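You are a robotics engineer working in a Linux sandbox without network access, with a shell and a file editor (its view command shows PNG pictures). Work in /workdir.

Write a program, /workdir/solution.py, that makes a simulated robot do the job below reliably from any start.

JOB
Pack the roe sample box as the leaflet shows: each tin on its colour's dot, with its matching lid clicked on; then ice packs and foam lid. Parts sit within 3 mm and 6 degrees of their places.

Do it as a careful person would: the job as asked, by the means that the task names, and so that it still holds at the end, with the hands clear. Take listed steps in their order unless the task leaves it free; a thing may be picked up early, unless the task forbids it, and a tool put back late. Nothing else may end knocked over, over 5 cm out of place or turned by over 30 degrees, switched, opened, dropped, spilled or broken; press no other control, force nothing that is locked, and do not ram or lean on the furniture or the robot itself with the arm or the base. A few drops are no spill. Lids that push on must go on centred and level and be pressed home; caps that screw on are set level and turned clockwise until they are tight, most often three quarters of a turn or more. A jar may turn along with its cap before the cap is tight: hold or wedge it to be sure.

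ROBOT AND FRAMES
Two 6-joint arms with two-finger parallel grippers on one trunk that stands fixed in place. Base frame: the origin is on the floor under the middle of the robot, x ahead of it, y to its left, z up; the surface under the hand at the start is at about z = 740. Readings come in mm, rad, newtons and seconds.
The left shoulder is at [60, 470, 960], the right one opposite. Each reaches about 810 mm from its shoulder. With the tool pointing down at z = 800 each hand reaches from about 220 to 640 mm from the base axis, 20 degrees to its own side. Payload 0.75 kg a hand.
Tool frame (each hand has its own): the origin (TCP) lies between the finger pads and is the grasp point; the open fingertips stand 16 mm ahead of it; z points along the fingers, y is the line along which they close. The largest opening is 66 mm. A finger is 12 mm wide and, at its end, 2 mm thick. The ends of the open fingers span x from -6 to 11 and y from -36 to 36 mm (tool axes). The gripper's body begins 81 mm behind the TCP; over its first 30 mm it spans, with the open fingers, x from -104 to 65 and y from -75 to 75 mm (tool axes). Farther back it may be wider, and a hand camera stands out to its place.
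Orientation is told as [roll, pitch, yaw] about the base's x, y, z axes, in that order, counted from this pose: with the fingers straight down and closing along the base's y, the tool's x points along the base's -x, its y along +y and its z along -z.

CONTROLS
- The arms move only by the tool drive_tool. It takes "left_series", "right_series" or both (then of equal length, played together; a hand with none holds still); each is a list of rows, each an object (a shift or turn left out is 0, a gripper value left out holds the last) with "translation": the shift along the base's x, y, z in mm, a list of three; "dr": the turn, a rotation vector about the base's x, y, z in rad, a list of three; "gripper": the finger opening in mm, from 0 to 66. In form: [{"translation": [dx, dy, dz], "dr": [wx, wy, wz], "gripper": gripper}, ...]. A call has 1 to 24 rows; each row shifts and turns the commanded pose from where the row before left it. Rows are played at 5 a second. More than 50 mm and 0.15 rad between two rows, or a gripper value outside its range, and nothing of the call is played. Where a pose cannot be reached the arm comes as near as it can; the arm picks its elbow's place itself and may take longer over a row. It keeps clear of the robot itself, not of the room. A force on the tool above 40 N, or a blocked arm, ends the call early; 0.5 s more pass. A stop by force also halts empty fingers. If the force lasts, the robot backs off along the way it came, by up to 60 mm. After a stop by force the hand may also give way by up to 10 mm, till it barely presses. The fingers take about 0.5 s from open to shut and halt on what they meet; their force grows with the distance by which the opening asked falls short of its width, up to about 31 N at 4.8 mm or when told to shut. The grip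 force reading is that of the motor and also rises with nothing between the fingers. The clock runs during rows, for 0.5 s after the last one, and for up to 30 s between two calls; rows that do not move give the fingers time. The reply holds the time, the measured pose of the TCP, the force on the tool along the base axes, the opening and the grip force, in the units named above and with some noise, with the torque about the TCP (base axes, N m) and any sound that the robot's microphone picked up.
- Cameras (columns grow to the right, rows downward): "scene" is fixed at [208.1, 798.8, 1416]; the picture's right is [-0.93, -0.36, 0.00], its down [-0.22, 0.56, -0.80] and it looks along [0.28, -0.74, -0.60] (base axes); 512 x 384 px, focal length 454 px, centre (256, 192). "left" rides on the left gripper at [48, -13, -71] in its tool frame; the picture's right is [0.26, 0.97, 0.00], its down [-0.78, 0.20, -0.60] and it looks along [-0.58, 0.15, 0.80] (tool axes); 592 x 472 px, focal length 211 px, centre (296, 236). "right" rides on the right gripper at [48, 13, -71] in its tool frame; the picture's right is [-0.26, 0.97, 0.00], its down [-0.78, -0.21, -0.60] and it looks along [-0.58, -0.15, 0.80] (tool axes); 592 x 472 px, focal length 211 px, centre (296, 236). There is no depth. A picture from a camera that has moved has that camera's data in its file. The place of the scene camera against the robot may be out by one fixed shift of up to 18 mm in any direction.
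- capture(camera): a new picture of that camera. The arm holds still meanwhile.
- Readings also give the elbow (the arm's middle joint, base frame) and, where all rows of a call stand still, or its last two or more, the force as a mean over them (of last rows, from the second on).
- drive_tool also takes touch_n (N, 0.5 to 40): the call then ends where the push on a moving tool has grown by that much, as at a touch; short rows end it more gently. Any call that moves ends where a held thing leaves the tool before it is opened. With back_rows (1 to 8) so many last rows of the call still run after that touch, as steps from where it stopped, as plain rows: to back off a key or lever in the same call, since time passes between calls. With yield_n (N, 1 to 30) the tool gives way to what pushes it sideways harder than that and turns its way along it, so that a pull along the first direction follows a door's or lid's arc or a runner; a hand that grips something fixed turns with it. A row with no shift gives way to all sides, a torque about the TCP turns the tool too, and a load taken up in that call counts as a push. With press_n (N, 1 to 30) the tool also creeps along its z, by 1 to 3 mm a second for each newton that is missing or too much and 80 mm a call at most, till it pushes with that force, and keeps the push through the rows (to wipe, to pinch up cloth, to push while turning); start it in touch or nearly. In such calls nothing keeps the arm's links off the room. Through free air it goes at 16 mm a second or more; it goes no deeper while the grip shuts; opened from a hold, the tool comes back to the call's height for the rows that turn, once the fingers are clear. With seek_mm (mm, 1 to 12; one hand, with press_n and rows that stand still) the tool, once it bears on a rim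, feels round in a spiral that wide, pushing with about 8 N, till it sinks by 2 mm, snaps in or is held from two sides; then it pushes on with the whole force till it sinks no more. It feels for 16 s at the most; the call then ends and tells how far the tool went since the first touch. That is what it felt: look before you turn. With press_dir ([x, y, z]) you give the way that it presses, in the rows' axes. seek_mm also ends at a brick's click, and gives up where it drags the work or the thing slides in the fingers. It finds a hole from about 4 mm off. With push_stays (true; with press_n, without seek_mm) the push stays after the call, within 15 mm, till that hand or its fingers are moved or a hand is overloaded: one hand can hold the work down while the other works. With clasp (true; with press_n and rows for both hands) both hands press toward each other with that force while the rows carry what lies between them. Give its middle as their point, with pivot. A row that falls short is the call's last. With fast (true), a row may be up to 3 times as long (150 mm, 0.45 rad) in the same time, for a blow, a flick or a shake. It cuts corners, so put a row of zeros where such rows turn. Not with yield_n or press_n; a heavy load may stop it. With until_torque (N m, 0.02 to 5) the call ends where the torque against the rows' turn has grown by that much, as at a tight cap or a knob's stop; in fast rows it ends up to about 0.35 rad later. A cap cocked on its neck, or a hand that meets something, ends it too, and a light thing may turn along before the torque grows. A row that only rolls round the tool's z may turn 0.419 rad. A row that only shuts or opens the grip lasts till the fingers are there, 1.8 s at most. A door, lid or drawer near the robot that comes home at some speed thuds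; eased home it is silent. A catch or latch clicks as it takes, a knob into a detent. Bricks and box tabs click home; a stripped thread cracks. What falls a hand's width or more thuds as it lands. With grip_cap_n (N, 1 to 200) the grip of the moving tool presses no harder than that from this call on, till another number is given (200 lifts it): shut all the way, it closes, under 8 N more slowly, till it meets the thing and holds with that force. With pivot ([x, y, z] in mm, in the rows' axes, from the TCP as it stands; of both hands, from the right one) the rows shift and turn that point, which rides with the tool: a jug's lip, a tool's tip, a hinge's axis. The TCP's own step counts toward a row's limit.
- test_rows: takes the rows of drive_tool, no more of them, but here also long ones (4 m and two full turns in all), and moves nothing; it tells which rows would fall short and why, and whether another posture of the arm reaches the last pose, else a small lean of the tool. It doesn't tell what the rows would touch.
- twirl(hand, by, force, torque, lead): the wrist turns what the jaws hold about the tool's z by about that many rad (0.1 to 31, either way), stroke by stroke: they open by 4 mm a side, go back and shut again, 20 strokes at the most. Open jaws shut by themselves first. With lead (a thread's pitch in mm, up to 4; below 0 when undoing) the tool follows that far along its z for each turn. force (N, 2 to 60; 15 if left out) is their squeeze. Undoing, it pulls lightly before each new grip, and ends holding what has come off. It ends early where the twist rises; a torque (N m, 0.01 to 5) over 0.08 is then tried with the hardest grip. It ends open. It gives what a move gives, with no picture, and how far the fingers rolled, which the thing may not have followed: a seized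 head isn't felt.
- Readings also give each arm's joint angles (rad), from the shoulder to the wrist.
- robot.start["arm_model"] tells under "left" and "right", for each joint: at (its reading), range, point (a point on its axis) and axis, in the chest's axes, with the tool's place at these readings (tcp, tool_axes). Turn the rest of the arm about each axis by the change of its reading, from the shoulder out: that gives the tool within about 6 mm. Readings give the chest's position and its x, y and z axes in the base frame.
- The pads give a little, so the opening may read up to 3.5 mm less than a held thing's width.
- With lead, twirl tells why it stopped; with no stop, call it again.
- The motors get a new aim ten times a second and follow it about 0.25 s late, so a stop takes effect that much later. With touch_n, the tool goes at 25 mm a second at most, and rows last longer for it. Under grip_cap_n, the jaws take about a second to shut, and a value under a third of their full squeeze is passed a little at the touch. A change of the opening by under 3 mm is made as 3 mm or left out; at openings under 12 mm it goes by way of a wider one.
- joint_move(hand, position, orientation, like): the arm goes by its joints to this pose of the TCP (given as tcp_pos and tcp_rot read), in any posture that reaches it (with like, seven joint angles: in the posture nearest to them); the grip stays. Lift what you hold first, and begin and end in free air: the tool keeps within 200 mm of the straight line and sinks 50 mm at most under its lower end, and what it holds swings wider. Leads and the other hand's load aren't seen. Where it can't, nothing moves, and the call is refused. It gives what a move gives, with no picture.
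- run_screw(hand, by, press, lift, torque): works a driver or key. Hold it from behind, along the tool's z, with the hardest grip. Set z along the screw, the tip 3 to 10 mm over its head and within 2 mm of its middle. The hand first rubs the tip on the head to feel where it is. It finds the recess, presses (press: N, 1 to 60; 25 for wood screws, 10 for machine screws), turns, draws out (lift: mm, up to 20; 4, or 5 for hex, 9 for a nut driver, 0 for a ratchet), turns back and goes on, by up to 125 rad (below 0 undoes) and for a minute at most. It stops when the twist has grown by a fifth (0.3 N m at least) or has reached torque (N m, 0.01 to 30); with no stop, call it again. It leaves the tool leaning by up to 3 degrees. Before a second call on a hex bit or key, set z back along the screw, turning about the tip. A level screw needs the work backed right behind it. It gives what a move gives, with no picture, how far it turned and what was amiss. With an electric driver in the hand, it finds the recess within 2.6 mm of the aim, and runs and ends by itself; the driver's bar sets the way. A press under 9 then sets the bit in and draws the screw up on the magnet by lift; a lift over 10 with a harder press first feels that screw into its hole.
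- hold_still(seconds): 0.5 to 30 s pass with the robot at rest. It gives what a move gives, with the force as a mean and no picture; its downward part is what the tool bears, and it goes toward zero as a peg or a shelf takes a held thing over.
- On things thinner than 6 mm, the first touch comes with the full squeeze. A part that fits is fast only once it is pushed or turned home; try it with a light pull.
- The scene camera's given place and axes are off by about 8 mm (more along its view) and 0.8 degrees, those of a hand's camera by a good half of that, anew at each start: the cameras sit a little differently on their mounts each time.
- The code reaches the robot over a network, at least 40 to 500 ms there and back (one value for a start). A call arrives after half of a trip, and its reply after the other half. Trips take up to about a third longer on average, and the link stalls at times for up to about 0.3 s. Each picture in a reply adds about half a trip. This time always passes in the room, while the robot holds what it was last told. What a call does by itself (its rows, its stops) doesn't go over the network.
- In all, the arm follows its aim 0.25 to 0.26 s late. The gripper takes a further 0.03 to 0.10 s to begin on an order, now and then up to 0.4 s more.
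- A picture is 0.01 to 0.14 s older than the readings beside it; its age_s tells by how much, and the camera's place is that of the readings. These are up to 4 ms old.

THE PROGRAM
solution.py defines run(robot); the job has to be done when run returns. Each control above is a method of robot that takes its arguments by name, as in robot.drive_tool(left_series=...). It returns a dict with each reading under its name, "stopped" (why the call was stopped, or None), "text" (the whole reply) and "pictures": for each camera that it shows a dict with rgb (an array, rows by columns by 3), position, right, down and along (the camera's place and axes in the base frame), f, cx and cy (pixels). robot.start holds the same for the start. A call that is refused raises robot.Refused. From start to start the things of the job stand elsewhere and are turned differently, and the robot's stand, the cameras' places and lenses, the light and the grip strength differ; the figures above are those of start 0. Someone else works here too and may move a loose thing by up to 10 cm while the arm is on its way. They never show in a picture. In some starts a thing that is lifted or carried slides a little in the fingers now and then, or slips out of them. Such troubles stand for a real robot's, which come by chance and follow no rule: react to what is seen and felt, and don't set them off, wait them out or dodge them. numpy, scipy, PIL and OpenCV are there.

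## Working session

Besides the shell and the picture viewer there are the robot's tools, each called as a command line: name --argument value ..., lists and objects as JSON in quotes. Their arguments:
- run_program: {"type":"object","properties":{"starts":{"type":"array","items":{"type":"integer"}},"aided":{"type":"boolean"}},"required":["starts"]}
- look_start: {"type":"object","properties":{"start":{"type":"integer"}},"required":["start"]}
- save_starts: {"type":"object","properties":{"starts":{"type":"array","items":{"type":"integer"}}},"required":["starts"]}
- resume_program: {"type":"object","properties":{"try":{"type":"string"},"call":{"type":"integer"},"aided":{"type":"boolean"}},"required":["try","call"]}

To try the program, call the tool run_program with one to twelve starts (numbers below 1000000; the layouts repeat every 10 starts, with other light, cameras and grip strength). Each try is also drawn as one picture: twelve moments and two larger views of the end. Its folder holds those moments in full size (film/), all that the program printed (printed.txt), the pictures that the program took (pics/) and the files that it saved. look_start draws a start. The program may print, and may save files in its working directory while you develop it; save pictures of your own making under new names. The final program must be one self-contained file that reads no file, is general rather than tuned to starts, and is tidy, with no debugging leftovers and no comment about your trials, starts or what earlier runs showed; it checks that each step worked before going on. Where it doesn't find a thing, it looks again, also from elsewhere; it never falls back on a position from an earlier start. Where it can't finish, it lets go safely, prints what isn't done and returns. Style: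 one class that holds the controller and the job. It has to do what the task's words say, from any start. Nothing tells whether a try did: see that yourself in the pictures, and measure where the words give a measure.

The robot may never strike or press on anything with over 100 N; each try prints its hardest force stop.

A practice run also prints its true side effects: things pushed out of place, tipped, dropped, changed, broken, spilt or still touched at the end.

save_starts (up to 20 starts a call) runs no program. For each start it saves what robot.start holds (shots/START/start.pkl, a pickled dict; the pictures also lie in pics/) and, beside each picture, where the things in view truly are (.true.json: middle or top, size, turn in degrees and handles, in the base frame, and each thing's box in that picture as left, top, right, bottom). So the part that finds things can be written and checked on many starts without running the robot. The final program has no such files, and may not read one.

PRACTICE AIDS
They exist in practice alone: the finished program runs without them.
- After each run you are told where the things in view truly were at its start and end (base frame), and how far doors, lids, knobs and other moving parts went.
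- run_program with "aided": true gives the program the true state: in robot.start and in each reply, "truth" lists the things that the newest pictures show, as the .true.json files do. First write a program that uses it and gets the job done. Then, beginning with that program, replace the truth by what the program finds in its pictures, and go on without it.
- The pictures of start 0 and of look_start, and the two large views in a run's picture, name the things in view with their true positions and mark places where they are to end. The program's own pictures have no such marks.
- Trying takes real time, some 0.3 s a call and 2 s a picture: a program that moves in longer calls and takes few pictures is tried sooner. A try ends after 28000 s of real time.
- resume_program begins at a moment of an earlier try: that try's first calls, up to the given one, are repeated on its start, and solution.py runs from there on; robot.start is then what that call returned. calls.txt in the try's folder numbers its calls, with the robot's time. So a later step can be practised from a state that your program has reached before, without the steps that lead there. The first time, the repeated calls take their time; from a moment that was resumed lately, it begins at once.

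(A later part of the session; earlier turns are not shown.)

```bash
cd /workdir && cat src/c_move.py src/d_plan.py
```

```text
    # ------------------------------------------------------------------ moving

    def keep_readings(self, reply):
        self.reply = reply
        self.snaps += "snap" in reply["text"]
        for hand in HANDS:
            turned = Rotation.from_euler("xyz", reply[hand + "_tcp_rot"]).as_matrix()
            self.read[hand] = pose(reply[hand + "_tcp_pos"], turned) @ TOOL_DOWN
            self.opening[hand] = reply[hand + "_opening"]

    def play(self, hand, rows, **options):
        """Play rows, in as many calls as they need. Gives the reason for a stop, or None."""
        for first in range(0, len(rows), 24):
            self.keep_readings(self.robot.drive_tool(**{hand + "_series": rows[first:first + 24]}, **options))
            if self.reply["stopped"]:
                self.slack[hand] = np.zeros(6)
                break
        if self.slipped():
            raise RuntimeError("it slipped out of the fingers")
        return self.reply["stopped"]

    def slipped(self):
        return self.held is not None and self.opening[self.held.hand] < GRASP[self.held.kind][1] - 6

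    @staticmethod
    def rows(start, end):
        step = between(start, end)
        count = int(max(np.linalg.norm(step[:3]) / 45, np.linalg.norm(step[3:]) / 0.14)) + 1
        return [{"translation": (step[:3] / count).tolist(), "dr": (step[3:] / count).tolist()}] * count

    def follow(self, hand, path, rest=0, **options):
        """Lead the tool through true poses, taking up the slack of each joint that turns back."""
        before, taken = self.read[hand], self.slack[hand]
        joints, rows = self.joints_for(hand, before), []
        for goal in path:
            ahead = self.joints_for(hand, self.read_pose(hand, goal))
            self.slack[hand] = np.clip(self.slack[hand] + 3 * (ahead - joints), -SLACK, SLACK)
            aim = self.forward(hand, ahead + self.slack[hand] - taken)
            rows += self.rows(before, aim)
            joints, before = ahead, aim
        return self.play(hand, rows + [{}] * rest, **options)

    def straight(self, start, end, stride):
        step = between(start, end)
        count = int(max(np.linalg.norm(step[:3]), 300 * np.linalg.norm(step[3:])) / stride) + 1
        return [nudge(start, step * k / count) for k in range(1, count + 1)]

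    def swing(self, hand, start, end, stride=35):
        """A path round the shoulder's axis, on which the held thing stays level."""
        def polar(tool):
            x, y, _ = tool[:3, 3] - self.shoulder[hand]
            bearing = np.arctan2(y, x)
            twist = wrap(np.arctan2(-tool[0, 1], tool[1, 1]) - bearing)
            rest = Rotation.from_matrix(turn("z", -bearing - twist) @ tool[:3, :3] @ TOOL_DOWN[:3, :3]).as_rotvec()
            return np.r_[np.hypot(x, y), tool[2, 3], bearing, twist, rest]

        first, last = polar(start), polar(end)
        scale = np.r_[1, 1, max(first[0], last[0]), [280] * 4]
        path, count = [], int(np.linalg.norm((last - first) * scale) / stride) + 1
        for radius, z, bearing, twist, *rest in np.linspace(first, last, count + 1)[1:]:
            x, y, _ = self.shoulder[hand] + radius * turn("z", bearing)[:, 0]
            path.append(pose([x, y, z], turn("z", bearing + twist) @ Rotation.from_rotvec(rest).as_matrix()) @ TOOL_DOWN)
        return path

    def detour(self, hand, path):
        """The path, bent toward the robot if it comes near the leaflet, and up if the wrist would straighten and flip over."""
        points = self.gripper_points(self.opening[hand])
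        if self.held and self.held.hand == hand:
            points = np.vstack([points, carry(self.held.pose, self.rim(self.held.kind))])
        bulge, ways = abs(np.sin(np.linspace(0, np.pi, len(path) + 1)))[1:] ** 0.7, []
        for up, back in product((0, 60, 120, 180, 240), (0, 40, 80)):
            tools = np.array([pose([-back * b, 0, (up + back / 2) * b]) @ tool for b, tool in zip(bulge, path)])
            gaps = self.clearance(np.vstack([carry(tool, points) for tool in tools]), [PLINTH]).reshape(len(tools), -1).min(1)
            risk = (np.maximum(20 - gaps, 0) ** 2).sum() + 400 * np.isinf(self.strain(hand, tools)).sum()
            risk += 4000 * np.maximum(0.33 - self.joints_for(hand, tools)[:, 4], 0).sum()
            ways.append((risk + 2 * up, tools))
            if risk == 0:
                break
        return list(min(ways, key=lambda way: way[0])[1])

    def glide(self, hand, goal, stride=12, **options):
        return self.follow(hand, self.straight(self.tool(hand), goal, stride), **options)

    def lower(self, hand, goal):
        """Bring the fingers over a pose and then down to it, by the readings. Gives whether they got there."""
        for _ in range(12):
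            miss = between(self.tool(hand), goal)[:3]
            aside = np.hypot(*miss[:2])
            if aside < 2.8 and miss[2] > -1.5:
                return True
            down = 0 if aside > 4 else np.clip(miss[2], -10, 0)
            if self.push(hand) > 16 or self.creep(hand, [*miss[:2], down]):
                break
        return False

    def push(self, hand):
        """How hard the tool bears down, the joints' friction included."""
        return self.reply[hand + "_wrist_force"][2]

    def grip(self, hand, opening, **options):
        self.play(hand, [{"gripper": float(opening)}, {}], **options)

    def capture(self, hand):
        return self.make_view(hand, self.robot.capture(camera=hand)["pictures"][hand])

    def look(self, hand):
        view = self.capture(hand)
        self.aim_view(view)
        return view

    def creep(self, hand, shift, **options):
        """A short straight step. It has no turn in it, for the wrist follows small turns badly."""
        read = self.read[hand]
        change = self.joints_for(hand, pose(shift) @ read) - self.joints_for(hand, read)
        self.slack[hand] = np.clip(self.slack[hand] + change, -SLACK, SLACK)
        count = int(np.linalg.norm(shift) / 6) + 1
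        return self.play(hand, [{"translation": (np.array(shift) / count).tolist()}] * count, **options)

    def bearing(self, hand, point):
        return np.arctan2(*(point[:2] - self.shoulder[hand][:2])[::-1])

    @staticmethod
    def fingertip(tool):
        """The point with which the closed fingertips bear on something level."""
        return carry(tool, [0 if abs(tool[2, 0]) < 0.1 else -np.copysign(4.8, tool[2, 0]), 0, TIP])

    def lowest(self, tool):
        """Height of the lowest point of the fingers and of what they hold."""
        points = np.array([[0.0, 0.0, TIP]])
        if self.held:
            a, b, height = SIZE[self.held.kind]
            points = np.vstack([points] + [carry(self.held.pose, corners(a, b, z)) for z in (0, height)])
        return carry(tool, points)[:, 2].min()

    def travel(self, hand, goal):
        """Go up, across and down to a pose, with the other arm out of the way."""
        for other in set(HANDS) - {hand} - self.parked:
            self.park(other)
        self.parked.discard(hand)
        self.cross(hand, goal)

    def cross(self, hand, goal):
        start = self.tool(hand)
        level = CLEAR + (SIZE["cover"][2] if any(kind == "cover" for kind, _ in self.packed()) else 0)
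        first, last = (raised(tool, max(level - self.lowest(tool), 0)) for tool in (start, goal))
        if np.linalg.norm(between(start, goal) * [1, 1, 0, 100, 100, 100]) < 15:
            first = last = start if start[2, 3] > goal[2, 3] else goal
        rise = self.straight(start, first, 20)
        stop = self.follow(hand, rise + rise[-1:] + self.detour(hand, self.swing(hand, first, last)), rest=1)
        self.check_wrist(hand)
        if not stop and last[2, 3] > goal[2, 3] + 1:
            stop = self.glide(hand, goal, rest=1)
        if stop:
            raise RuntimeError(f"the {hand} arm was stopped: {stop}")
        if np.linalg.norm(between(self.tool(hand), goal) * [1, 1, 1, 150, 150, 150]) > 45:
            raise RuntimeError(f"the {hand} arm did not get there")

    def check_wrist(self, hand):
        """The calibration doesn't hold for a wrist that has flipped over on its way: lift it, and turn it back by the joints."""
        waist, *_, roll, pitch, spin = self.reply[hand + "_joint angles"]
        if pitch < 0.08 or abs(roll) > 2.4:
            bent = np.copysign(0.6, pitch)
            for wrist in ((roll, bent, spin), (0, bent, 0), (0, 1.2, 0)):
                now = np.delete(self.reply[hand + "_joint angles"], 2)
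                path = [self.forward(hand, joints) for joints in np.linspace(now, [waist, 0.1, 1.5, *wrist], 24)]
                self.play(hand, [row for pair in zip(path, path[1:]) for row in self.rows(*pair)] + [{}])
            raise RuntimeError("the wrist flipped over")

    def park(self, hand):
        self.cross(hand, pointing([*(self.shoulder[hand][:2] + [290, 0]), TABLE + 240], 0, 0))
        self.parked.add(hand)

    def push_direction(self, hand):
        """The way to shift the aim so that the soft arm pushes straight down, in mm for each newton."""
        tip = carry(self.read[hand], [0, 0, TIP])
        frames = self.links(hand, self.joints_for(hand, self.read[hand]))[1:]
        levers = np.array([np.cross(axes[:, k], tip - origin) for (origin, axes), k in zip(frames, (2, 1, 1, 0, 1, 0))])
        return -levers.T @ (levers[:, 2] / STIFFNESS) / 1000

    # ------------------------------------------------------------------ planning

    @staticmethod
    def gripper_points(opening):
        """Points on the outside of the gripper, in the tool's frame."""
        points = []
        for back in (0, 6, 12, 18, 26, 40, 56, 72):
            inner, outer, thick = np.minimum([4.8 + 0.35 * back, 4.8 + 0.21 * back, 2.4 + 0.4 * back], [25, 20, 28])
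            for side in (-1, 1):
                points += [(x * inner, side * (opening / 2 + 0.1 * back), TIP - back) for x in (-1, 1)]
                points += [(x * outer, side * (opening / 2 + thick), TIP - back) for x in (-1, 0, 1)]
        points += [(x, y, z) for x in (-25, 25) for y in range(-75, 76, 15) for z in (-72, -110)]
        points += [(x, y, z) for x, z in ((42, -68), (60, -68), (65, -88), (65, -111)) for y in (-24, -8, 8, 24)]
        points += [(x, y, z) for x, z in ((-60, -81), (-85, -81), (-104, -90), (-115, -115)) for y in (-24, 0, 24)]
        return np.array(points + [(x, y, -170) for x in (-35, 35) for y in (-35, 35)], float)

    @staticmethod
    def rim(kind):
        """Points round a thing's underside."""
        a, b, _ = SIZE[kind]
        edges = [ring(0, 0, 0, a, 12)] if kind in ROUND else [line(*corners(a, b, 0)[[k - 1, k]], 9) for k in range(4)]
        return np.vstack(edges)[:, :3]

    def hull(self, kind):
        """Points round a thing's underside and top."""
        return np.vstack([self.rim(kind) + [0, 0, level] for level in (0, SIZE[kind][2])])

    def solids(self, things):
        """The plinth, the box and some things as upright solids: (pose, half length, half width, height, corner radius)."""
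        box, (a, b, height) = self.box_pose(), SIZE["box"]
        solids = [PLINTH, (box, a, b, BOX_DECK, 0)]
        for side in (-1, 1):
            solids.append((box @ pose([side * (a - BOX_WALL / 2), 0, 0]), BOX_WALL / 2, b, height, 0))
            solids.append((box @ pose([0, side * (b - BOX_WALL / 2), 0]), a, BOX_WALL / 2, height, 0))
        for kind, place in things:
            solids.append((place, *SIZE[kind], SIZE[kind][0] if kind in ROUND else 0))
            if kind == "cover":
                solids.append((place, *HANDLE, 0))
        return solids

    def obstacles(self, without=None):
        return self.solids(self.known(without))

    def cells(self, points):
        """The cells of the grid under some points, as an index."""
        return tuple(np.clip(((points[:, :2] - self.grid[0, 0, :2]) / CELL).astype(int), 0, np.array(self.bare.shape) - 1).T)

    def clearance(self, points, solids):
        """How far each point is from the nearest solid or the leaflet; 25 at the most."""
        sheet = self.leaflet[self.cells(points)]
        gaps = np.where(sheet > 0, np.minimum((points[:, 2] - TABLE - sheet) / LEAFLET_SLOPE, 25), 25)
        for place, a, b, height, radius in solids:
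            near = (points[:, 2] < place[2, 3] + height + 25) & (abs(points[:, :2] - place[:2, 3]) < np.hypot(a, b) + 25).all(1)
            local = (points[near] - place[:3, 3]) @ place[:3, :3]
            over = abs(local[:, :2]) - [a - radius, b - radius]
            aside = np.linalg.norm(np.maximum(over, 0), axis=1) + np.minimum(over.max(1), 0) - radius
            above = local[:, 2] - height
            gap = np.hypot(np.maximum(aside, 0), np.maximum(above, 0)) + np.minimum(np.maximum(aside, above), 0)
            gaps[near] = np.minimum(gaps[near], gap)
        return gaps

    def strain(self, hand, tools):
        """How hard each of some poses is for the arm; infinite where it is out of reach."""
        joints = self.joints_for(hand, tools)
        margin = np.minimum(joints - JOINT_LOW, JOINT_HIGH - joints).min(-1)
        stretch = np.maximum(1.3 - joints[..., 2], 0)
        cost = 0.06 / (np.maximum(margin, 0) + 0.04) + 0.2 * (joints[..., 3] ** 2 + joints[..., 5] ** 2) + 6 * stretch ** 2
        return np.where(margin > 0, cost, np.inf)

    def rate(self, hand, places, holds, opening, solids):
        """Cost of the tool's pose for each place of a thing (rows) and each hold on it (columns)."""
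        tools = (places[:, None] @ holds[None]).reshape(-1, 4, 4)
        cost = np.maximum(self.strain(hand, tools), self.strain(hand, raised(tools, 85)))
        able = np.isfinite(cost)
        if able.any():
            points = self.gripper_points(opening) @ np.swapaxes(tools[able, :3, :3], 1, 2) + tools[able, None, :3, 3]
            gaps = self.clearance(points.reshape(-1, 3), solids).reshape(points.shape[:2]).min(1)
            free = (gaps > 0) & (points[..., 2].min(1) > TABLE)
            cost[able] += np.where(free, 10 / (np.maximum(gaps, 0) + 2), np.inf)
        return cost.reshape(len(places), len(holds))

    @staticmethod
    def alike(kind, place, free=False):
        """The poses in which a thing looks the same, or with free, those of any heading."""
        count = 24 if kind in ROUND or free else 2
        return np.array([place @ pose(rotation=turn("z", 2 * np.pi * k / count)) for k in range(count)])

    @staticmethod
    def holds(kind):
        """Ways to take a thing: the tool's poses on it before and after the grip has aligned it, and their costs."""
        tilts = np.radians(np.r_[-55:-34:5, 35:56:5] if kind == FLAT else np.arange(0 if kind in ROUND else -45, 51, 5))
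        best = np.pi / 4 if kind == FLAT else 0
        slides = (0, -20, 20, -40, 40) if kind == "pack" else (0,) if kind in ROUND else (0, -15, 15)
        sides = np.radians((0, -8, 8, -16, 16) if kind == "pack" else (0,))
        ways = [(tilt, slide, side) for tilt in tilts for slide in slides for side in sides]
        ways += [(np.radians(tilt), slide, 0) for tilt, slide in OVERTURNED if kind in ROUND]
        before = [pointing([slide, 0, GRASP[kind][0]], 0, tilt, side) for tilt, slide, side in ways]
        after = [pointing([slide, 0, GRASP[kind][0]], 0, tilt) for tilt, slide, _ in ways]
        costs = [2 * (abs(tilt) - best) ** 2 + abs(slide) / 12 + 40 * abs(side) for tilt, slide, side in ways]
        return np.array(before), np.array(after), np.array(costs)

    def due(self):
        """The open steps of the first kind that isn't all in; among them the order is free."""
        left = [step for step in self.steps if not step.done]
        return [step for step in left if step.kind == left[0].kind]

    def rate_seat(self, hand, step, holds, leeway=0.0):
        """The poses in which a thing can take its seat, and the cost of each of them with each hold.

        With leeway, each finger counts as that much slimmer. A hand that leans far tends to cock a lid.
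        """
        places = self.alike(step.kind, self.box_pose() @ step.seat)
        costs = self.rate(hand, places, holds, step.opening - 2 * leeway, self.obstacles())
        needed = max((self.remoteness(places[0]) - 570) / (HAND_LENGTH + TIP), 0.4)
        return places, costs + SLANT_COST * (step.kind == "lid") * np.maximum(slant(holds) - needed, 0)

    def remoteness(self, place):
        return min(np.linalg.norm(place[:2, 3] - self.shoulder[hand][:2]) for hand in HANDS)

    def seating(self, colour):
        """For each hand, the cost of seating a thing of the kind that is due with each hold."""
        steps = [step for step in self.due() if step.colour == colour]
        after = self.holds(steps[0].kind)[1]
        return {hand: np.min([self.rate_seat(hand, step, after)[1].min(0) for step in steps], 0) for hand in HANDS}

    def choose_grasp(self, kind, place, solids, seating, opening=None):
        """The best way to take a thing. For a change of grip on the way, a hold that leans a little reaches widest."""
        (before, after, costs), opening = self.holds(kind), opening or GRASP[kind][2]
        relay = self.relay_cost + 20 * (slant(after) - 0.35) ** 2
        places, best = self.alike(kind, place), Record(cost=np.inf, hand=None, direct=False)
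        for hand in HANDS:
            total = self.rate(hand, places, before, opening, solids) + costs + np.minimum(seating[hand], relay)
            total += 40 * abs(places[:, 2, 1:2])
            which, way = np.unravel_index(total.argmin(), total.shape)
            if total[which, way] < best.cost:
                best = Record(cost=total[which, way], hand=hand, place=places[which], hold=before[way],
                              opening=opening, draw=None, direct=seating[hand][way] < relay[way])
        return best

    def choose_draw(self, kind, place, solids, seating):
        """The best way to draw a thing with a fingertip to where it can be taken, or else nearer to an arm.

        A finger that leans far holds badly.
        """
        leans = np.radians(np.mgrid[-40:41:20, 15:61:5, -30:31:10].reshape(3, -1).T)
        best, room = Record(cost=np.inf), min(self.clearance(carry(place, self.rim(kind)), solids).min() - 0.1, 6)
        for start, veer in product(self.alike(kind, place), (0,) if kind in ROUND else (0, -0.12, 0.12, -0.3, 0.3)):
            tip, way = carry(start, DRAW[kind]), -start[:3, :3] @ turn("z", veer)[:, 0]
            holds = {hand: inverse(start) @ np.array([pointing(tip, self.bearing(hand, tip) + twist, tilt, side)
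                                                      for twist, tilt, side in leans]) for hand in HANDS}
            costs = {hand: 0 for hand in HANDS}
            for length in range(0, 240, 20):
                end = pose(way * length) @ start
                for hand in HANDS:
                    doubt = 80 * np.maximum(0.8 + holds[hand][:, 2, 2], 0)
                    costs[hand] = np.maximum(costs[hand], 2 * self.rate(hand, end[None], holds[hand], 0, solids)[0] + doubt)
                hand = min(HANDS, key=lambda one: costs[one].min())
                cost, rim = costs[hand].min() + length / 40, carry(end, self.rim(kind))
                if cost >= best.cost or self.clearance(rim, solids).min() < room or not self.table[self.cells(rim)].all():
                    break
                gain = self.remoteness(place) - self.remoteness(end)
                cost += min(self.choose_grasp(kind, end, solids, seating).cost, 400 - gain if gain > 8 else np.inf)
                if cost < best.cost:
                    best = Record(cost=cost, hand=hand, place=start, hold=holds[hand][costs[hand].argmin()], opening=0,
                                  draw=way * length)
        return best

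    def free_spots(self, kind):
        """Points on the bare table, the roomiest of each small square, and how much room each leaves round a thing."""
        bare = cv2.morphologyEx(self.bare.astype(np.uint8), cv2.MORPH_CLOSE, np.ones((5, 5)))
        room = CELL * cv2.distanceTransform(bare & self.table, cv2.DIST_L2, 5)[::2, ::2].ravel()
        points = self.grid[::2, ::2].reshape(-1, 3) + [0, 0, TABLE]
        grown = [(place, a + 50, b + 50, height, radius + 50) for place, a, b, height, radius in self.obstacles()]
        room = np.minimum(room, self.clearance(points, grown) + 50) - SIZE[kind][1]
        roomy = np.argsort(-room)[:(room > 14).sum()]
        best = roomy[np.unique(points[roomy, :2] // 20, axis=0, return_index=True)[1]]
        return points[best], room[best]

    def stance(self):
        """The held thing's pose on a spot of the table. An ice pack that was taken flat can only be stood on end."""
        if abs(self.held.pose[1, 2]) < 0.7:
            return np.eye(4)
        (length, _, height), end = SIZE["pack"], np.sign(self.held.pose[2, 0])
        return pose([-end * height / 2, 0, length], turn("y", end * np.pi / 2))

    def choose_spot(self):
        """A free spot on the table for the held thing, from which it can best go on to its seat; else where it came from.

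        Fingertips that reach a little below the thing are no hindrance: they meet the table first, as when it was taken.
        """
        held, solids, seating, stance = self.held, self.obstacles(), self.seating(self.held.colour), self.stance()
        (points, room), (_, after, hold_costs) = self.free_spots(held.kind), self.holds(held.kind)
        if not len(points):
            return held.origin @ stance

        def ease(hand, holds):
            facing = np.array([pose(point, turn("z", self.bearing(hand, point))) for point in points])
            tools = (facing[:, None] @ holds).reshape(-1, 4, 4)
            return np.maximum(self.strain(hand, tools), self.strain(hand, raised(tools, 85))).reshape(len(points), -1)

        promise = ease(held.hand, self.alike(held.kind, np.eye(4)) @ stance @ inverse(held.pose)).min(1) + 60 / room
        onward = {hand: hold_costs + np.minimum(seating[hand], self.relay_cost * (1 + (hand == held.hand))) for hand in HANDS}
        promise += np.min([(ease(hand, stance @ after) + onward[hand]).min(1) for hand in HANDS], 0)
        best, tried, rim = (np.inf, held.origin @ stance), 0, self.rim(held.kind)
        for point in points[np.argsort(promise)[:100]]:
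            places = self.alike(held.kind, pose(point), free=True) @ stance
            costs = self.rate(held.hand, raised(places, 4), inverse(held.pose)[None], GRASP[held.kind][2], solids)[:, 0]
            costs += [20 / gap if gap > 12 else np.inf for gap in (self.clearance(carry(p, rim), solids).min() for p in places)]
            for which in np.argsort(costs)[:1 if held.kind in ROUND else 8]:
                if costs[which] < best[0]:
                    grasp = self.choose_grasp(held.kind, places[which], solids, seating)
                    onward = grasp.cost if grasp.direct or grasp.hand != held.hand else min(grasp.cost + self.relay_cost, 200)
                    best = min(best, (costs[which] + onward, places[which]), key=lambda one: one[0])
                    tried += 1
            if tried > 24 and best[0] < RELAY_COST or tried > 100:
                break
        return best[1]

    def viewpoint(self, hand, target, height, twist=0.0):
        """A pose from which the hand's camera has a point in its clear field, as steeply as it can; or None."""
        for tilt in np.radians(np.arange(0, 56, 5)):
            bearing = self.bearing(hand, target) + twist
            tool = pointing([0, 0, 0], bearing, tilt)
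            ray = (tool @ self.mount[hand])[:3, :3] @ [0, -0.6, 1]
            tool[:3, 3] = target + ray * height / ray[2] - tool[:3, :3] @ self.mount[hand][:3, 3]
            gaps = self.clearance(carry(tool, self.gripper_points(WIDE)), self.obstacles())
            if self.strain(hand, tool) < 2.5 and gaps.min() > 20:
                return tool
        return None
```

```bash
cd /workdir && cat src/b_things.py
```

```text
    def prepare(self, view):
        """Sort a picture's pixels: by colour, and by what the hand and the box hide."""
        view.masks = self.colours(view)
        view.hidden = self.cover_up(view, self.carried(view))
        view.boxed = self.cover_up(view, self.carried(view) + [("box", self.box_pose())])

    def sight_standing(self, view, kind, guess, search):
        """Fit a thing that stands on the table, within so many mm of a guess."""
        table, blue, pale = view.masks
        view.backdrop = self.soften(~pale if kind == "cover" else table | blue | (view.boxed > 0))
        span = np.clip(search / self.range_to(view, guess) * view.f / 100, 4, 24)
        rough = self.sight(view, kind, guess, (round(span), round(span * 0.7), 3), hidden=view.boxed).pose
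        view.backdrop = None
        eye, middle = carry(inverse(self.box_pose()), [view.camera[:3, 3], guess[:3, 3]])[:, :2]
        before_box = (np.minimum(abs(middle), eye * np.sign(middle)) > SIZE["box"][:2]).any()
        hidden = view.hidden if before_box else view.boxed
        fit = max((self.sight(view, kind, guess, reaches, start, hidden)
                   for start, reaches in ((rough, (2, 1.5)), (rough, (5, 3, 2, 1.5)), (guess, (4, 2, 1.5)))),
                  key=lambda one: one.count * (one.surprise < 6))
        fit.kind, fit.colour = kind, self.colour_of(view, kind, fit.pose, hidden) if kind in ROUND else None
        least = 0.2 if kind == "cover" else 0.4
        fit.sound = fit.share > (0.5 if kind == "tin" else 0.62) and fit.shown > least and fit.surprise < 6
        return fit

    def sight_thing(self, view, kind, guess, search=6.0):
        """The same, but what is taken for a tin may turn out to be a lid that stands farther off."""
        fits = [self.sight_standing(view, kind, guess, search)]
        if kind == "tin":
            ray = carry(fits[0].pose, [0, 0, SIZE["tin"][2]]) - view.camera[:3, 3]
            shift = ray * (SIZE["lid"][2] - SIZE["tin"][2]) / ray[2]
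            fits.append(self.sight_standing(view, "lid", upright(pose(shift) @ fits[0].pose, TABLE), search))
        return max(fits, key=lambda one: one.sound * one.share)

    def below(self, view, slant):
        """The cells of the grid that a camera sees steeply."""
        eye = view.camera[:3, 3]
        return np.linalg.norm(self.grid[..., :2] - eye[:2], axis=2) < slant * (eye[2] - TABLE)

    def spot_table(self, views):
        """The part of the grid that is surely table: what most steep views agree on, and all between."""
        ayes, votes = np.zeros((2, *self.bare.shape))
        for view in views:
            shown = self.below(view, 0.9) & (self.from_above(view, view.boxed == 0, TABLE) > 0.5)
            ayes += shown & (self.from_above(view, view.masks[0], TABLE) > 0.5)
            votes += shown
        agreed = ((ayes >= 2) & (ayes > 0.7 * votes)).astype(np.uint8)
        agreed = cv2.morphologyEx(agreed, cv2.MORPH_OPEN, np.ones((9, 9))) | self.footprint("box", self.box_pose(), 40)
        labels = cv2.connectedComponents(agreed)[1]
        largest = labels == 1 + np.bincount(labels.ravel())[1:].argmax()
        return cv2.fillConvexPoly(0 * agreed, cv2.convexHull(cv2.findNonZero(largest.astype(np.uint8))), 1) > 0

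    def spot_things(self, view):
        """The tins, lids and ice packs that stand on the table in a picture."""
        table, blue, _ = view.masks
        shown = view.boxed == 0
        steep = self.below(view, 1.6)
        solid, guesses = ~table & ~blue & shown, []
        for kind in ROUND:
            radius, _, height = SIZE[kind]
            foot = np.minimum(*(self.from_above(view, solid | ~shown, TABLE + z, 1) for z in (height / 2, height)))
            around = np.maximum(*(self.from_above(view, ~solid & shown, TABLE + z) for z in (0, height)))
            filled = cv2.filter2D(foot, -1, self.disc(0, radius - 1))
            score = filled + cv2.filter2D(around, -1, self.disc(radius + 1, radius + 7))
            top = cv2.filter2D(self.from_above(view, solid, TABLE + height), -1, self.disc(0, radius))
            score *= (filled > 0.8) & (top > 0.7) & steep
            for cell in np.argwhere((score > 1.3) & (score == cv2.dilate(score, np.ones((17, 17))))):
                guesses.append((kind, pose(self.grid[tuple(cell)] + [0, 0, TABLE])))
        foot = (self.from_above(view, blue & shown, TABLE + SIZE["pack"][2])
                * self.from_above(view, blue | ~shown, TABLE + 10, 1) > 0.5) & steep
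        count, labels = cv2.connectedComponents(cv2.morphologyEx(foot.astype(np.uint8), cv2.MORPH_CLOSE, np.ones((3, 3))))
        for label in range(1, count):
            middle, sides, angle = cv2.minAreaRect(self.grid[labels == label][:, :2].astype(np.float32))
            if 95 < max(sides) < 150 and 10 < min(sides) < 45:
                guesses.append(("pack", pose([*middle, TABLE], turn("z", np.radians(angle + 90 * (sides[1] > sides[0]))))))
        found = []
        for fit in sorted((self.sight_thing(view, *guess) for guess in guesses), key=lambda one: -one.share):
            whole = fit.kind == "pack" or fit.shown > 0.6 and (fit.colour or fit.kind == "lid")
            if fit.sound and whole and all(distance(fit.pose, other.pose) > 28 for other in found):
                found.append(fit)
        return found

    def take_stock(self, view):
        """Bring the list of things on the table up to date with a picture."""
        self.prepare(view)
        table, _, pale = (mask & (view.boxed == 0) for mask in view.masks)
        self.bare |= self.from_above(view, table, TABLE) > 0.5
        self.pale |= self.from_above(view, pale, TABLE + SIZE["cover"][2]) > 0.5
        for thing in self.things:
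            middle = ring(0, 0, SIZE[thing.kind][2] / 2, 8, 12)[:, :3]
            if (self.sample(table.astype(np.float32), self.project(view, carry(thing.pose, middle))) > 0.5).all():
                thing.doubt += 1 / self.range_to(view, thing.pose) ** 2
        for fit in self.spot_things(view):
            self.enter(view, fit)
        self.things = [thing for thing in self.things if thing.doubt < 0.3 * thing.weight]

    def enter(self, view, fit):
        """Add a sighting to the list. Records that stand on the same spot are one thing."""
        same = [thing for thing in self.things if thing.kind != "cover"
                and distance(thing.pose, fit.pose) < (42 if (thing.kind in ROUND) == (fit.kind in ROUND) else 28)]
        if not same:
            same = [Record(votes=Counter(), weight=0.0, doubt=0.0)]
            self.things += same
        thing, *others = sorted(same, key=lambda one: -one.weight)
        for other in others:
            thing.votes += other.votes
            self.forget(other)
        self.note(thing, view, fit)

    def stand(self, thing, place):
        """List a thing that has come to stand on the table."""
        self.bare &= ~self.footprint(thing.kind, upright(place, TABLE))
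        self.things.append(Record(kind=thing.kind, colour=thing.colour, pose=upright(place, TABLE), weight=0.05, doubt=0.0,
                                  votes=Counter({(thing.kind, thing.colour): 0.1})))

    def forget(self, thing):
        self.things = [other for other in self.things if other is not thing]

    @staticmethod
    def range_to(view, place):
        return np.linalg.norm(view.camera[:3, 3] - place[:3, 3]) / 100

    def note(self, thing, view, fit):
        """Take a sighting into a thing's record: a near one counts for more, and so does a late one."""
        weight = 2 * fit.share ** 4 * (fit.shown / self.range_to(view, fit.pose)) ** 2
        first = all(kind != fit.kind for kind, _ in thing.votes)
        thing.votes[fit.kind, fit.colour] += weight if fit.colour or fit.kind not in ROUND else weight / 100
        thing.kind, thing.colour = thing.votes.most_common(1)[0][0]
        if thing.kind == fit.kind and (weight > 0.6 * thing.weight or first):
            thing.pose, thing.weight = upright(fit.pose, TABLE), min(weight, 0.1)
        thing.doubt = 0.0

    def sight_held(self, view):
        """Measure how the held thing sits in the fingers, where it may have slid. Gives whether it was found.

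        A long thing's outline hardly tells of a shift along its length, and its weight doesn't pull that way.
        """
        held, tool = self.held, view.camera @ inverse(self.mount[view.hand])
        guess, along = tool @ held.pose, 1.5 if held.kind in ROUND else 0.15

        def attempt(play, reaches, slide=0, pitch=0):
            prior = play_about(guess, tool[:3, 3], [along * play, 0.6, 1.5 * play, 0.012, 0.04 * play, 0.012])
            start = raised(tool @ pose([0, 0, TIP], turn("y", pitch)) @ pose([0, 0, -TIP]) @ held.pose, -slide)
            return self.fit(view, held.kind, guess, prior, reaches, start)

        near = attempt(1, (4, 2, 1.5))
        fits = [attempt(4, (6, 4, 2, 1.5), slide, pitch) for slide in (-3, 0, 3, 6, 9) for pitch in (0, -0.1, 0.1, -0.22, 0.22)]
        best = max([near] + fits, key=lambda one: one.share ** 3 * one.count * (1.4 if one is near else 1))
        if best.share > 0.5:
            held.pose = inverse(tool) @ best.pose
        return best.share > 0.5

    def sight_seated(self, view, step):
        """Measure where a thing has come to rest in the box, by its top. Gives its pose in the box, or None."""
        guess = self.box_pose() @ step.seat
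        prior = np.diag(np.square([3, 3, 4, 0.08, 0.08, 0.001 if step.kind in ROUND else 0.03]))
        searches, least = ((3, 2, 1.5), (8, 4, 2, 1.5)), 0.6
        if step.kind == "cover":
            searches, least = searches + ((30, 16, 8, 4, 2, 1.5),), 0.88
        fits = [self.fit(view, step.kind + " top", guess, prior, reaches, raised(guess, height))
                for height in (0, step.gate / 2, step.gate) for reaches in searches]
        fit = max(fits, key=lambda one: one.count)
        return inverse(self.box_pose()) @ fit.pose if fit.share > least and fit.count > 24 else None

    def packed(self):
        """What is in the box, as a list of solids."""
        return [(step.kind, self.box_pose() @ step.found) for step in self.steps if step.found is not None]

    def known(self, without=None):
        """What is in the box and on the table, as a list of solids."""
        return self.packed() + [(thing.kind, thing.pose) for thing in self.things if thing is not without]

    def carried(self, view):
        """What the hand holds in a picture, as a list of solids."""
        if self.held is None or self.held.hand != view.hand:
            return []
        return [(self.held.kind, view.camera @ inverse(self.mount[view.hand]) @ self.held.pose)]

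    def spot_cover(self, views):
        """Find the foam lid as a pale oblong on the table, and the leaflet as what else is pale behind the box."""
        pale = self.pale & ~self.bare
        signs = pale - 1.5 * self.bare.astype(np.float32)
        steps = np.arange(-84, 85) * CELL
        best = (0.0, None)
        for angle in np.radians(np.arange(0, 180, 3)):
            along, across = abs(np.tensordot(turn("z", -angle)[:2, :2], np.meshgrid(steps, steps, indexing="ij"), 1))
            outside = np.maximum(along - SIZE["cover"][0], across - SIZE["cover"][1])
            inner, border = (outside < -4).astype(np.float32), ((outside > 4) & (outside < 20)).astype(np.float32)
            score = cv2.filter2D(signs, -1, inner / inner.sum() - 0.5 * border / border.sum(), borderType=cv2.BORDER_CONSTANT)
            cell = np.unravel_index(score.argmax(), score.shape)
            if score[cell] > best[0]:
                best = (score[cell], pose(self.grid[cell] + [0, 0, TABLE], turn("z", angle)))
        self.things = [thing for thing in self.things if thing.kind != "cover"]
        if best[0] > 0.8:
            cover = Record(kind="cover", colour=None, pose=best[1], votes=Counter(), weight=0.01, doubt=0.0)
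            self.things.append(cover)
            pale &= ~self.footprint("cover", cover.pose, 40)
            for view in views:
                fit = self.sight_thing(view, "cover", best[1], 15)
                if fit.sound and fit.shown > 0.6:
                    self.note(cover, view, fit)
        pale &= self.grid[..., 0] > self.box_pose()[0, 3] + SIZE["box"][1] + 30
        sheet = cv2.morphologyEx(pale.astype(np.uint8), cv2.MORPH_CLOSE, np.ones((9, 9)))
        sheet = cv2.morphologyEx(sheet, cv2.MORPH_OPEN, np.ones((25, 25)))
        self.leaflet = np.minimum(LEAFLET_SLOPE * CELL * cv2.distanceTransform(sheet, cv2.DIST_L2, 3), LEAFLET_HEIGHT)

    def footprint(self, kind, place, margin=0.0):
        """The cells of the grid under a thing."""
        along, across = np.moveaxis(abs((self.grid - place[:3, 3]) @ place[:3, :2]), -1, 0)
        a, b, _ = SIZE[kind]
        return np.hypot(along, across) < a + margin if kind in ROUND else (along < a + margin) & (across < b + margin)
```

```bash
cd /workdir && cat x14.py && ls runs | tail -8 && ls runs/054_start41 | head -20 && sed -n 1,70p runs/054_start41/log.txt | cut -c1-220
```

```text
def run(robot):
    import traceback
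    r=Tap(robot);p=Packer(r);instrument(p,r)
    try:
        p.survey(0);k=int(np.argmax([p.remoteness(p.box_pose()@s.seat) for s in p.steps[:6]]));tin,lid=p.steps[k],p.steps[k+6]
        p.steps=[tin];p.pack();p.steps=[tin,lid]
        h0=Packer.holds
        def holds(kind):
            b,a,c=h0(kind);return b,a,c+(0 if kind!='lid' else 3*abs(slant(b)-.76))
        p.holds=holds;globals()['SLANT_COST']=0
        rs=p.rate_seat
        def rate_seat(hand,step,H,leeway=0):
            pl,c=rs(hand,step,H,leeway);return pl,c+np.where(slant(H)<.65,99,0)
        p.rate_seat=rate_seat
        for _ in range(4):
            p.pick()
            if p.held is None: continue
            places,costs=p.rate_seat(p.held.hand,lid,inverse(p.held.pose)[None])
            if costs.min()<40: break
            p.set_down()
        hand=p.held.hand;seat0=inverse(p.box_pose())@places[costs.argmin()]
        def tz():
            T=r.last['truth'];T=T['things'] if isinstance(T,dict) else T;c=(p.box_pose()@tin.seat)[:2,3]
            C=[t for t in T if 'roe tin' in t['name'] and np.hypot(*(c-t['centre'][:2]))<70];L=[t for t in T if 'tin lid' in t['name'] and np.hypot(*(c-t['centre'][:2]))<40]
            return (C[0]['centre'][2],C[0]['tilt']) if C else (0,0),(L[0]['centre'][2],L[0]['tilt']) if L else None
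        def es(step,inside):
            for _ in range(3):
                if p.sink(inside)<3: break
            return False
        p.enter_seat=es
        print('lean',np.degrees(slant(inverse(p.held.pose))).round())
        for n,(dx,dy) in enumerate([(1.7,0),(1.7,0),(-1.7,0),(-1.7,0),(2.6,0),(2.6,0),(-2.6,0),(-2.6,0),(0,2),(0,2),(1,0),(1,0),(-1,0),(-1,0)]):
            p.insert(lid,seat0@pose([dx,dy,0]));p.sight_held(p.look(hand));t0=tz();l0=np.degrees(lean(p.carrying()))
            mode='level' if n%2==0 else 'plain'
            if mode=='level': p.back_off()
            else: p.glide(hand,raised(p.tool(hand),25),stride=20,rest=1)
            p.look(hand);t1=tz();msg=''
            if t1[0][0]>774:
                p.glide(hand,raised(p.tool(hand),-22),stride=4,rest=1);p.back_off();p.look(hand);msg='again %s'%(tz(),)
            print(r.n,mode,dx,dy,'lean %.0f'%l0,t0,'->',t1,msg,'snaps',p.snaps)
            if tz()[0][0]>774 or p.snaps: break
    except Exception as e: log(traceback.format_exc());print(r.n,repr(e))
053_start47636
053_start48747
053_start49858
053_start50969
054_start41
054_start45
054_start46
054_start48
calls.pkl
calls.txt
film
film.png
fits.pkl
log.txt
pics
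printed.txt
solution.py
0 survey (0,)
77 pick 
77   choose_thing tin orange [502.  63.] left cost 7.9 tilt 45
77 approach left hold 45 op 66 cost 7.9
80   learn tin 0.77/85/0.93 sur 0.7 step [-0.1 -1.7  0.1  0.3  0.1  0.1]
82   learn tin 0.81/96/1.00 sur 0.4 step [ 0.2 -0.2  0.6 -0.1 -0.   0. ]
84   learn tin 0.76/90/1.00 sur 0.4 step [ 0.1 -0.4  0.5 -0.1  0.1 -0.1]
86   lower True [ 0.2  0.5 -0.8  0.4  0.3  0.2] F[-9.  6.  6.] op66.0  
87   pick held [15. -0. 31.] op 44.2
87 insert tin [-70.  35.] left
90   align True box 0.82/298 cont - held 0.65/99 rel(rad,tan,z) [  4.4 -11.3  50.3] lean 1.4 yaw 60.3 inhand [14.6  0.3 30.4] est-true [-1.2  0.6  0.3]
92   align True box 0.79/282 cont - held 0.67/101 rel(rad,tan,z) [ 4.3 -9.1 39.9] lean 0.4 yaw 59.9 inhand [14.2  0.2 31.2] est-true [-0.5  0.  -0.1]
93   sink [ 1.   0.   0.9 -0.2 -0.3 -0.1] F[ 16. -25.  -8.] op44.2  
94   sink [ 1.3 -0.3  3.5 -0.5 -0.5 -0.2] F[ 14. -22.  -7.] op44.2  
95   sink [-0.2  0.4  0.7 -0.5 -0.6 -0. ] F[ 13. -21.  -6.] op44.2  
96   align True box 0.73/236 cont - held 0.67/103 rel(rad,tan,z) [-0.  -4.  24.2] lean 0.7 yaw 60.0 inhand [14.2  0.2 31. ] est-true [-0.3 -0.4  0.2]
97   sink [ 0.5 -0.3  3.9 -1.  -0.7  0.1] F[ 0. -3. -2.] op44.2  
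98   sink [ 1.9 -2.   7.7 -1.5 -1.1  0.1] F[  8. -11.  -2.] op44.2  
99   sink [-0.   0.2 -0.  -1.5 -1.2  0.3] F[  8. -12.  -3.] op44.2  
100   align True box 0.64/193 cont - held 0.73/110 rel(rad,tan,z) [-2.  -1.2 12.7] lean 1.4 yaw 60.2 inhand [14.7  0.3 30.3] est-true [-0.5 -0.1  0.7]
101   sink [ 1.2 -0.3  7.8 -1.4 -1.   0.3] F[-11.  17.   5.] op44.2  
102   sink [ 2.6 -1.8  6.3 -2.1 -1.3  0.4] F[ 1. -1.  4.] op44.2  
103   play F[ 3. -3.  0.] op44.2 stopped in row 3 (left hand): it sank and bears again, or is held from two sides; the comm 
104   sink [ 0.  -0.   1.3 -2.6 -2.6 -0. ] F[-1.  2.  0.] op44.2  
104   enter_seat True lean 3.7
104   insert True
107   sight_seated box 0.70/218 top 0.95/74 [-0.2  0.6 -0.2 -0.  -0.   0. ] est-true [ 0.3  0.3 -0.2]
107 pick 
107   choose_thing lid orange [723. 251.] left cost 6.0 tilt 40
107 approach left hold 40 op 66 cost 6.0
111   learn lid 0.87/130/1.00 sur 0.8 step [-0.6  0.5  0.3 -0.   0.3 -0.3]
113   learn lid 0.85/128/1.00 sur 0.5 step [ 0.4  0.2 -0.  -0.1  0.2 -0.7]
115   learn lid 0.81/122/1.00 sur 0.5 step [ 0.3  0.1  0.4 -0.1  0.  -0.9]
117   lower True [-0.2  1.4  1.3  0.   0.2  1.1] F[-12.   5.   5.] op66.0  
118   pick held [ 3.9 -0.  21. ] op 51.3
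118 insert lid [-70.  35.] left
120   align True box 0.73/263 cont 0.88/42 held 0.71/92 rel(rad,tan,z) [  9.5 -16.5  57.6] lean 0.4 yaw 44.8 inhand [ 2.9  0.1 21.3] est-true [-0.1  0.4  0.6]
122   align True box 0.66/238 cont 0.93/26 held 0.72/94 rel(rad,tan,z) [-0.1 -4.1 29. ] lean 1.3 yaw 45.2 inhand [ 3.1  0.1 21.2] est-true [-0.5  0.6  1. ]
123   sink [ 4.5 -0.1 13.8  0.2 -0.1  0.3] F[-9. 11. -1.] op51.3  
124   sink [ 2.2 -0.3  4.4 -0.1 -0.3  0.4] F[ 8. -8.  2.] op51.3  
125   sink [-0.5  0.7 -2.2  0.2 -0.2  0.5] F[  9. -10.  -0.] op51.3  
126   align True box 0.69/240 cont 0.94/17 held 0.73/95 rel(rad,tan,z) [ 0.5 -4.1 19.2] lean 0.1 yaw 45.4 inhand [ 3.2 -0.  21.1] est-true [-1.1  0.1  0.2]
127   sink [ 0.  -2.4  6.2 -0.3 -0.3  0.2] F[-15.  18.   3.] op51.3  
128   sink [-1.1 -2.8  3.9 -0.6 -0.4  0.2] F[ 2. -4.  3.] op51.3  
129   sink [ 2.6  0.6  1.5 -0.6 -0.6  0.4] F[ 1. -2.  5.] op51.3  
130   align True box 0.64/208 cont 0.00/0 held 0.71/92 rel(rad,tan,z) [ 1.6  1.7 13.3] lean 1.0 yaw 45.4 inhand [ 3.2  0.1 20.9] est-true [-1.   0.1  0.3]
131   sink [ 1.8  0.7  0.2 -0.9 -0.5  0.6] F[-3.  5.  6.] op51.3  
131   insert False
136 insert lid [-70.  35.] left
138   align True box 0.82/274 cont 0.81/39 held 0.67/86 rel(rad,tan,z) [ 12.5 -14.2  68.2] lean 3.0 yaw 45.1 inhand [ 3.7 -0.  20.3] est-true [-0.4  0.5  0.2]
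140   align True box 0.75/261 cont 0.94/45 held 0.68/87 rel(rad,tan,z) [ 7.6 -7.  39.9] lean 0.4 yaw 45.0 inhand [ 3.7  0.  20.3] est-true [-0.8  0.9  0.9]
141   sink [ 1.7 -1.2  2.2 -0.1 -0.4 -0.1] F[ 4. -6.  3.] op51.3  
142   sink [-0.1  0.2 -2.2  0.1 -0.3  0.1] F[ 4. -6.  3.] op51.3  
143   sink [ 0.3 -1.1  2.9 -0.1 -0.5  0.2] F[ 1. -1.  3.] op51.3  
144   align True box 0.70/248 cont 0.96/27 held 0.67/86 rel(rad,tan,z) [ 4.1 -4.2 24.4] lean 0.7 yaw 45.1 inhand [ 3.3 -0.  20.8] est-true [-0.8  0.3  0.4]
145   sink [ 1.8 -0.4  2.2 -0.4 -0.8  0.1] F[-0. -1.  5.] op51.3  
146   sink [-0.6  1.8 -4.2 -0.1 -0.7  0.3] F[ 4. -6.  2.] op51.3  
147   sink [-0.9  0.9 -1.7 -0.1 -0.7  0.1] F[-12.  17.   4.] op51.3  
148   align True box 0.58/189 cont 0.00/0 held 0.65/84 rel(rad,tan,z) [-1. -1. 10.] lean 0.5 yaw 45.2 inhand [ 3.6 -0.  20.6] est-true [-0.7  0.3  1. ]
149   sink [ 1.3 -1.   0.9  0.3 -0.5  0.1] F[-13.  17.   4.] op51.3  
149   insert False
152 insert lid [-70.  35.] left
154   align True box 0.81/289 cont 0.92/44 held 0.67/87 rel(rad,tan,z) [  6.9 -14.7  56.4] lean 0.3 yaw 44.9 inhand [ 3.6 -0.  20.5] est-true [-0.3 -0.5  0.4]
156   align True box 0.63/229 cont 0.98/47 held 0.62/80 rel(rad,tan,z) [ 1.4 -7.1 40.1] lean 0.5 yaw 45.0 inhand [ 3.8  0.  20.3] est-true [0.1 0.5 1.1]
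157   sink [ 2.6 -1.4  9.1  0.1 -0.3 -0.1] F[ 5. -8. -1.] op51.3  
158   sink [ 0.6 -0.6  4.2 -0.3 -0.6  0.1] F[  8. -10.  -0.] op51.3  
159   sink [ 0.9 -0.8  5.8 -0.6 -0.9  0.2] F[ 3. -4.  2.] op51.3  
160   align True box 0.69/252 cont 0.94/31 held 0.71/91 rel(rad,tan,z) [-0.3 -4.3 28. ] lean 1.4 yaw 45.0 inhand [ 3.9 -0.  20. ] est-true [0.2 0.6 1. ]
161   sink [ 2.6 -0.8  4.6 -1.  -1.3  0.1] F[ 2. -2.  4.] op51.3  
162   sink [ 0.2  1.3 -2.2 -0.9 -1.2  0.2] F[ 3. -4.  3.] op51.3  
```

```bash
cd /workdir && grep -n "def " src/b_see.py && sed -n '/def model/,/def sight_box/p' src/b_see.py | head -230
```

```text
3:    def links(self, hand, joints):
16:    def forward(self, hand, joints):
20:    def joints_for(self, hand, tool):
37:    def start_calibration(self):
47:    def sensitivity(self, hand, read, point):
52:        def free(origin, axes):
60:    def true_pose(self, hand, read):
63:    def read_pose(self, hand, true):
69:    def tool(self, hand):
72:    def box_pose(self):
75:    def aim_view(self, view):
88:    def sight(self, view, kind, guess, reaches, start=None, hidden=None):
102:    def learn(self, view, fit):
113:    def make_view(self, hand, picture):
121:    def camera_pose(picture):
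126:    def project(view, points):
131:    def sample(image, pixels, outside=0):
135:    def from_above(self, view, mask, height, outside=0):
140:    def colours(view):
150:    def soften(mask):
153:    def colour_of(self, view, kind, place, hidden):
170:    def cover_up(self, view, solids=(), margin=3):
194:    def finger(side, opening):
199:    def outline(self, kind, eye, fine):
225:    def round_outline(kind, eye, fine):
248:    def block_outline(a, b, low, high, eye, inset, counts):
261:    def box_outline(self, eye):
264:        def through(edges, level):
288:    def find_edges(self, image, pixels, normals, thin, reach):
306:    def fit(self, view, kind, guess, prior, reaches, start=None, hidden=None):
349:    def calibrate_camera(self, hand, views):
368:    def disc(self, inner, outer):
374:    def spot_box(self, view):
392:    def sight_box(self, view, start=None):
408:    def loosen_box(self):
```

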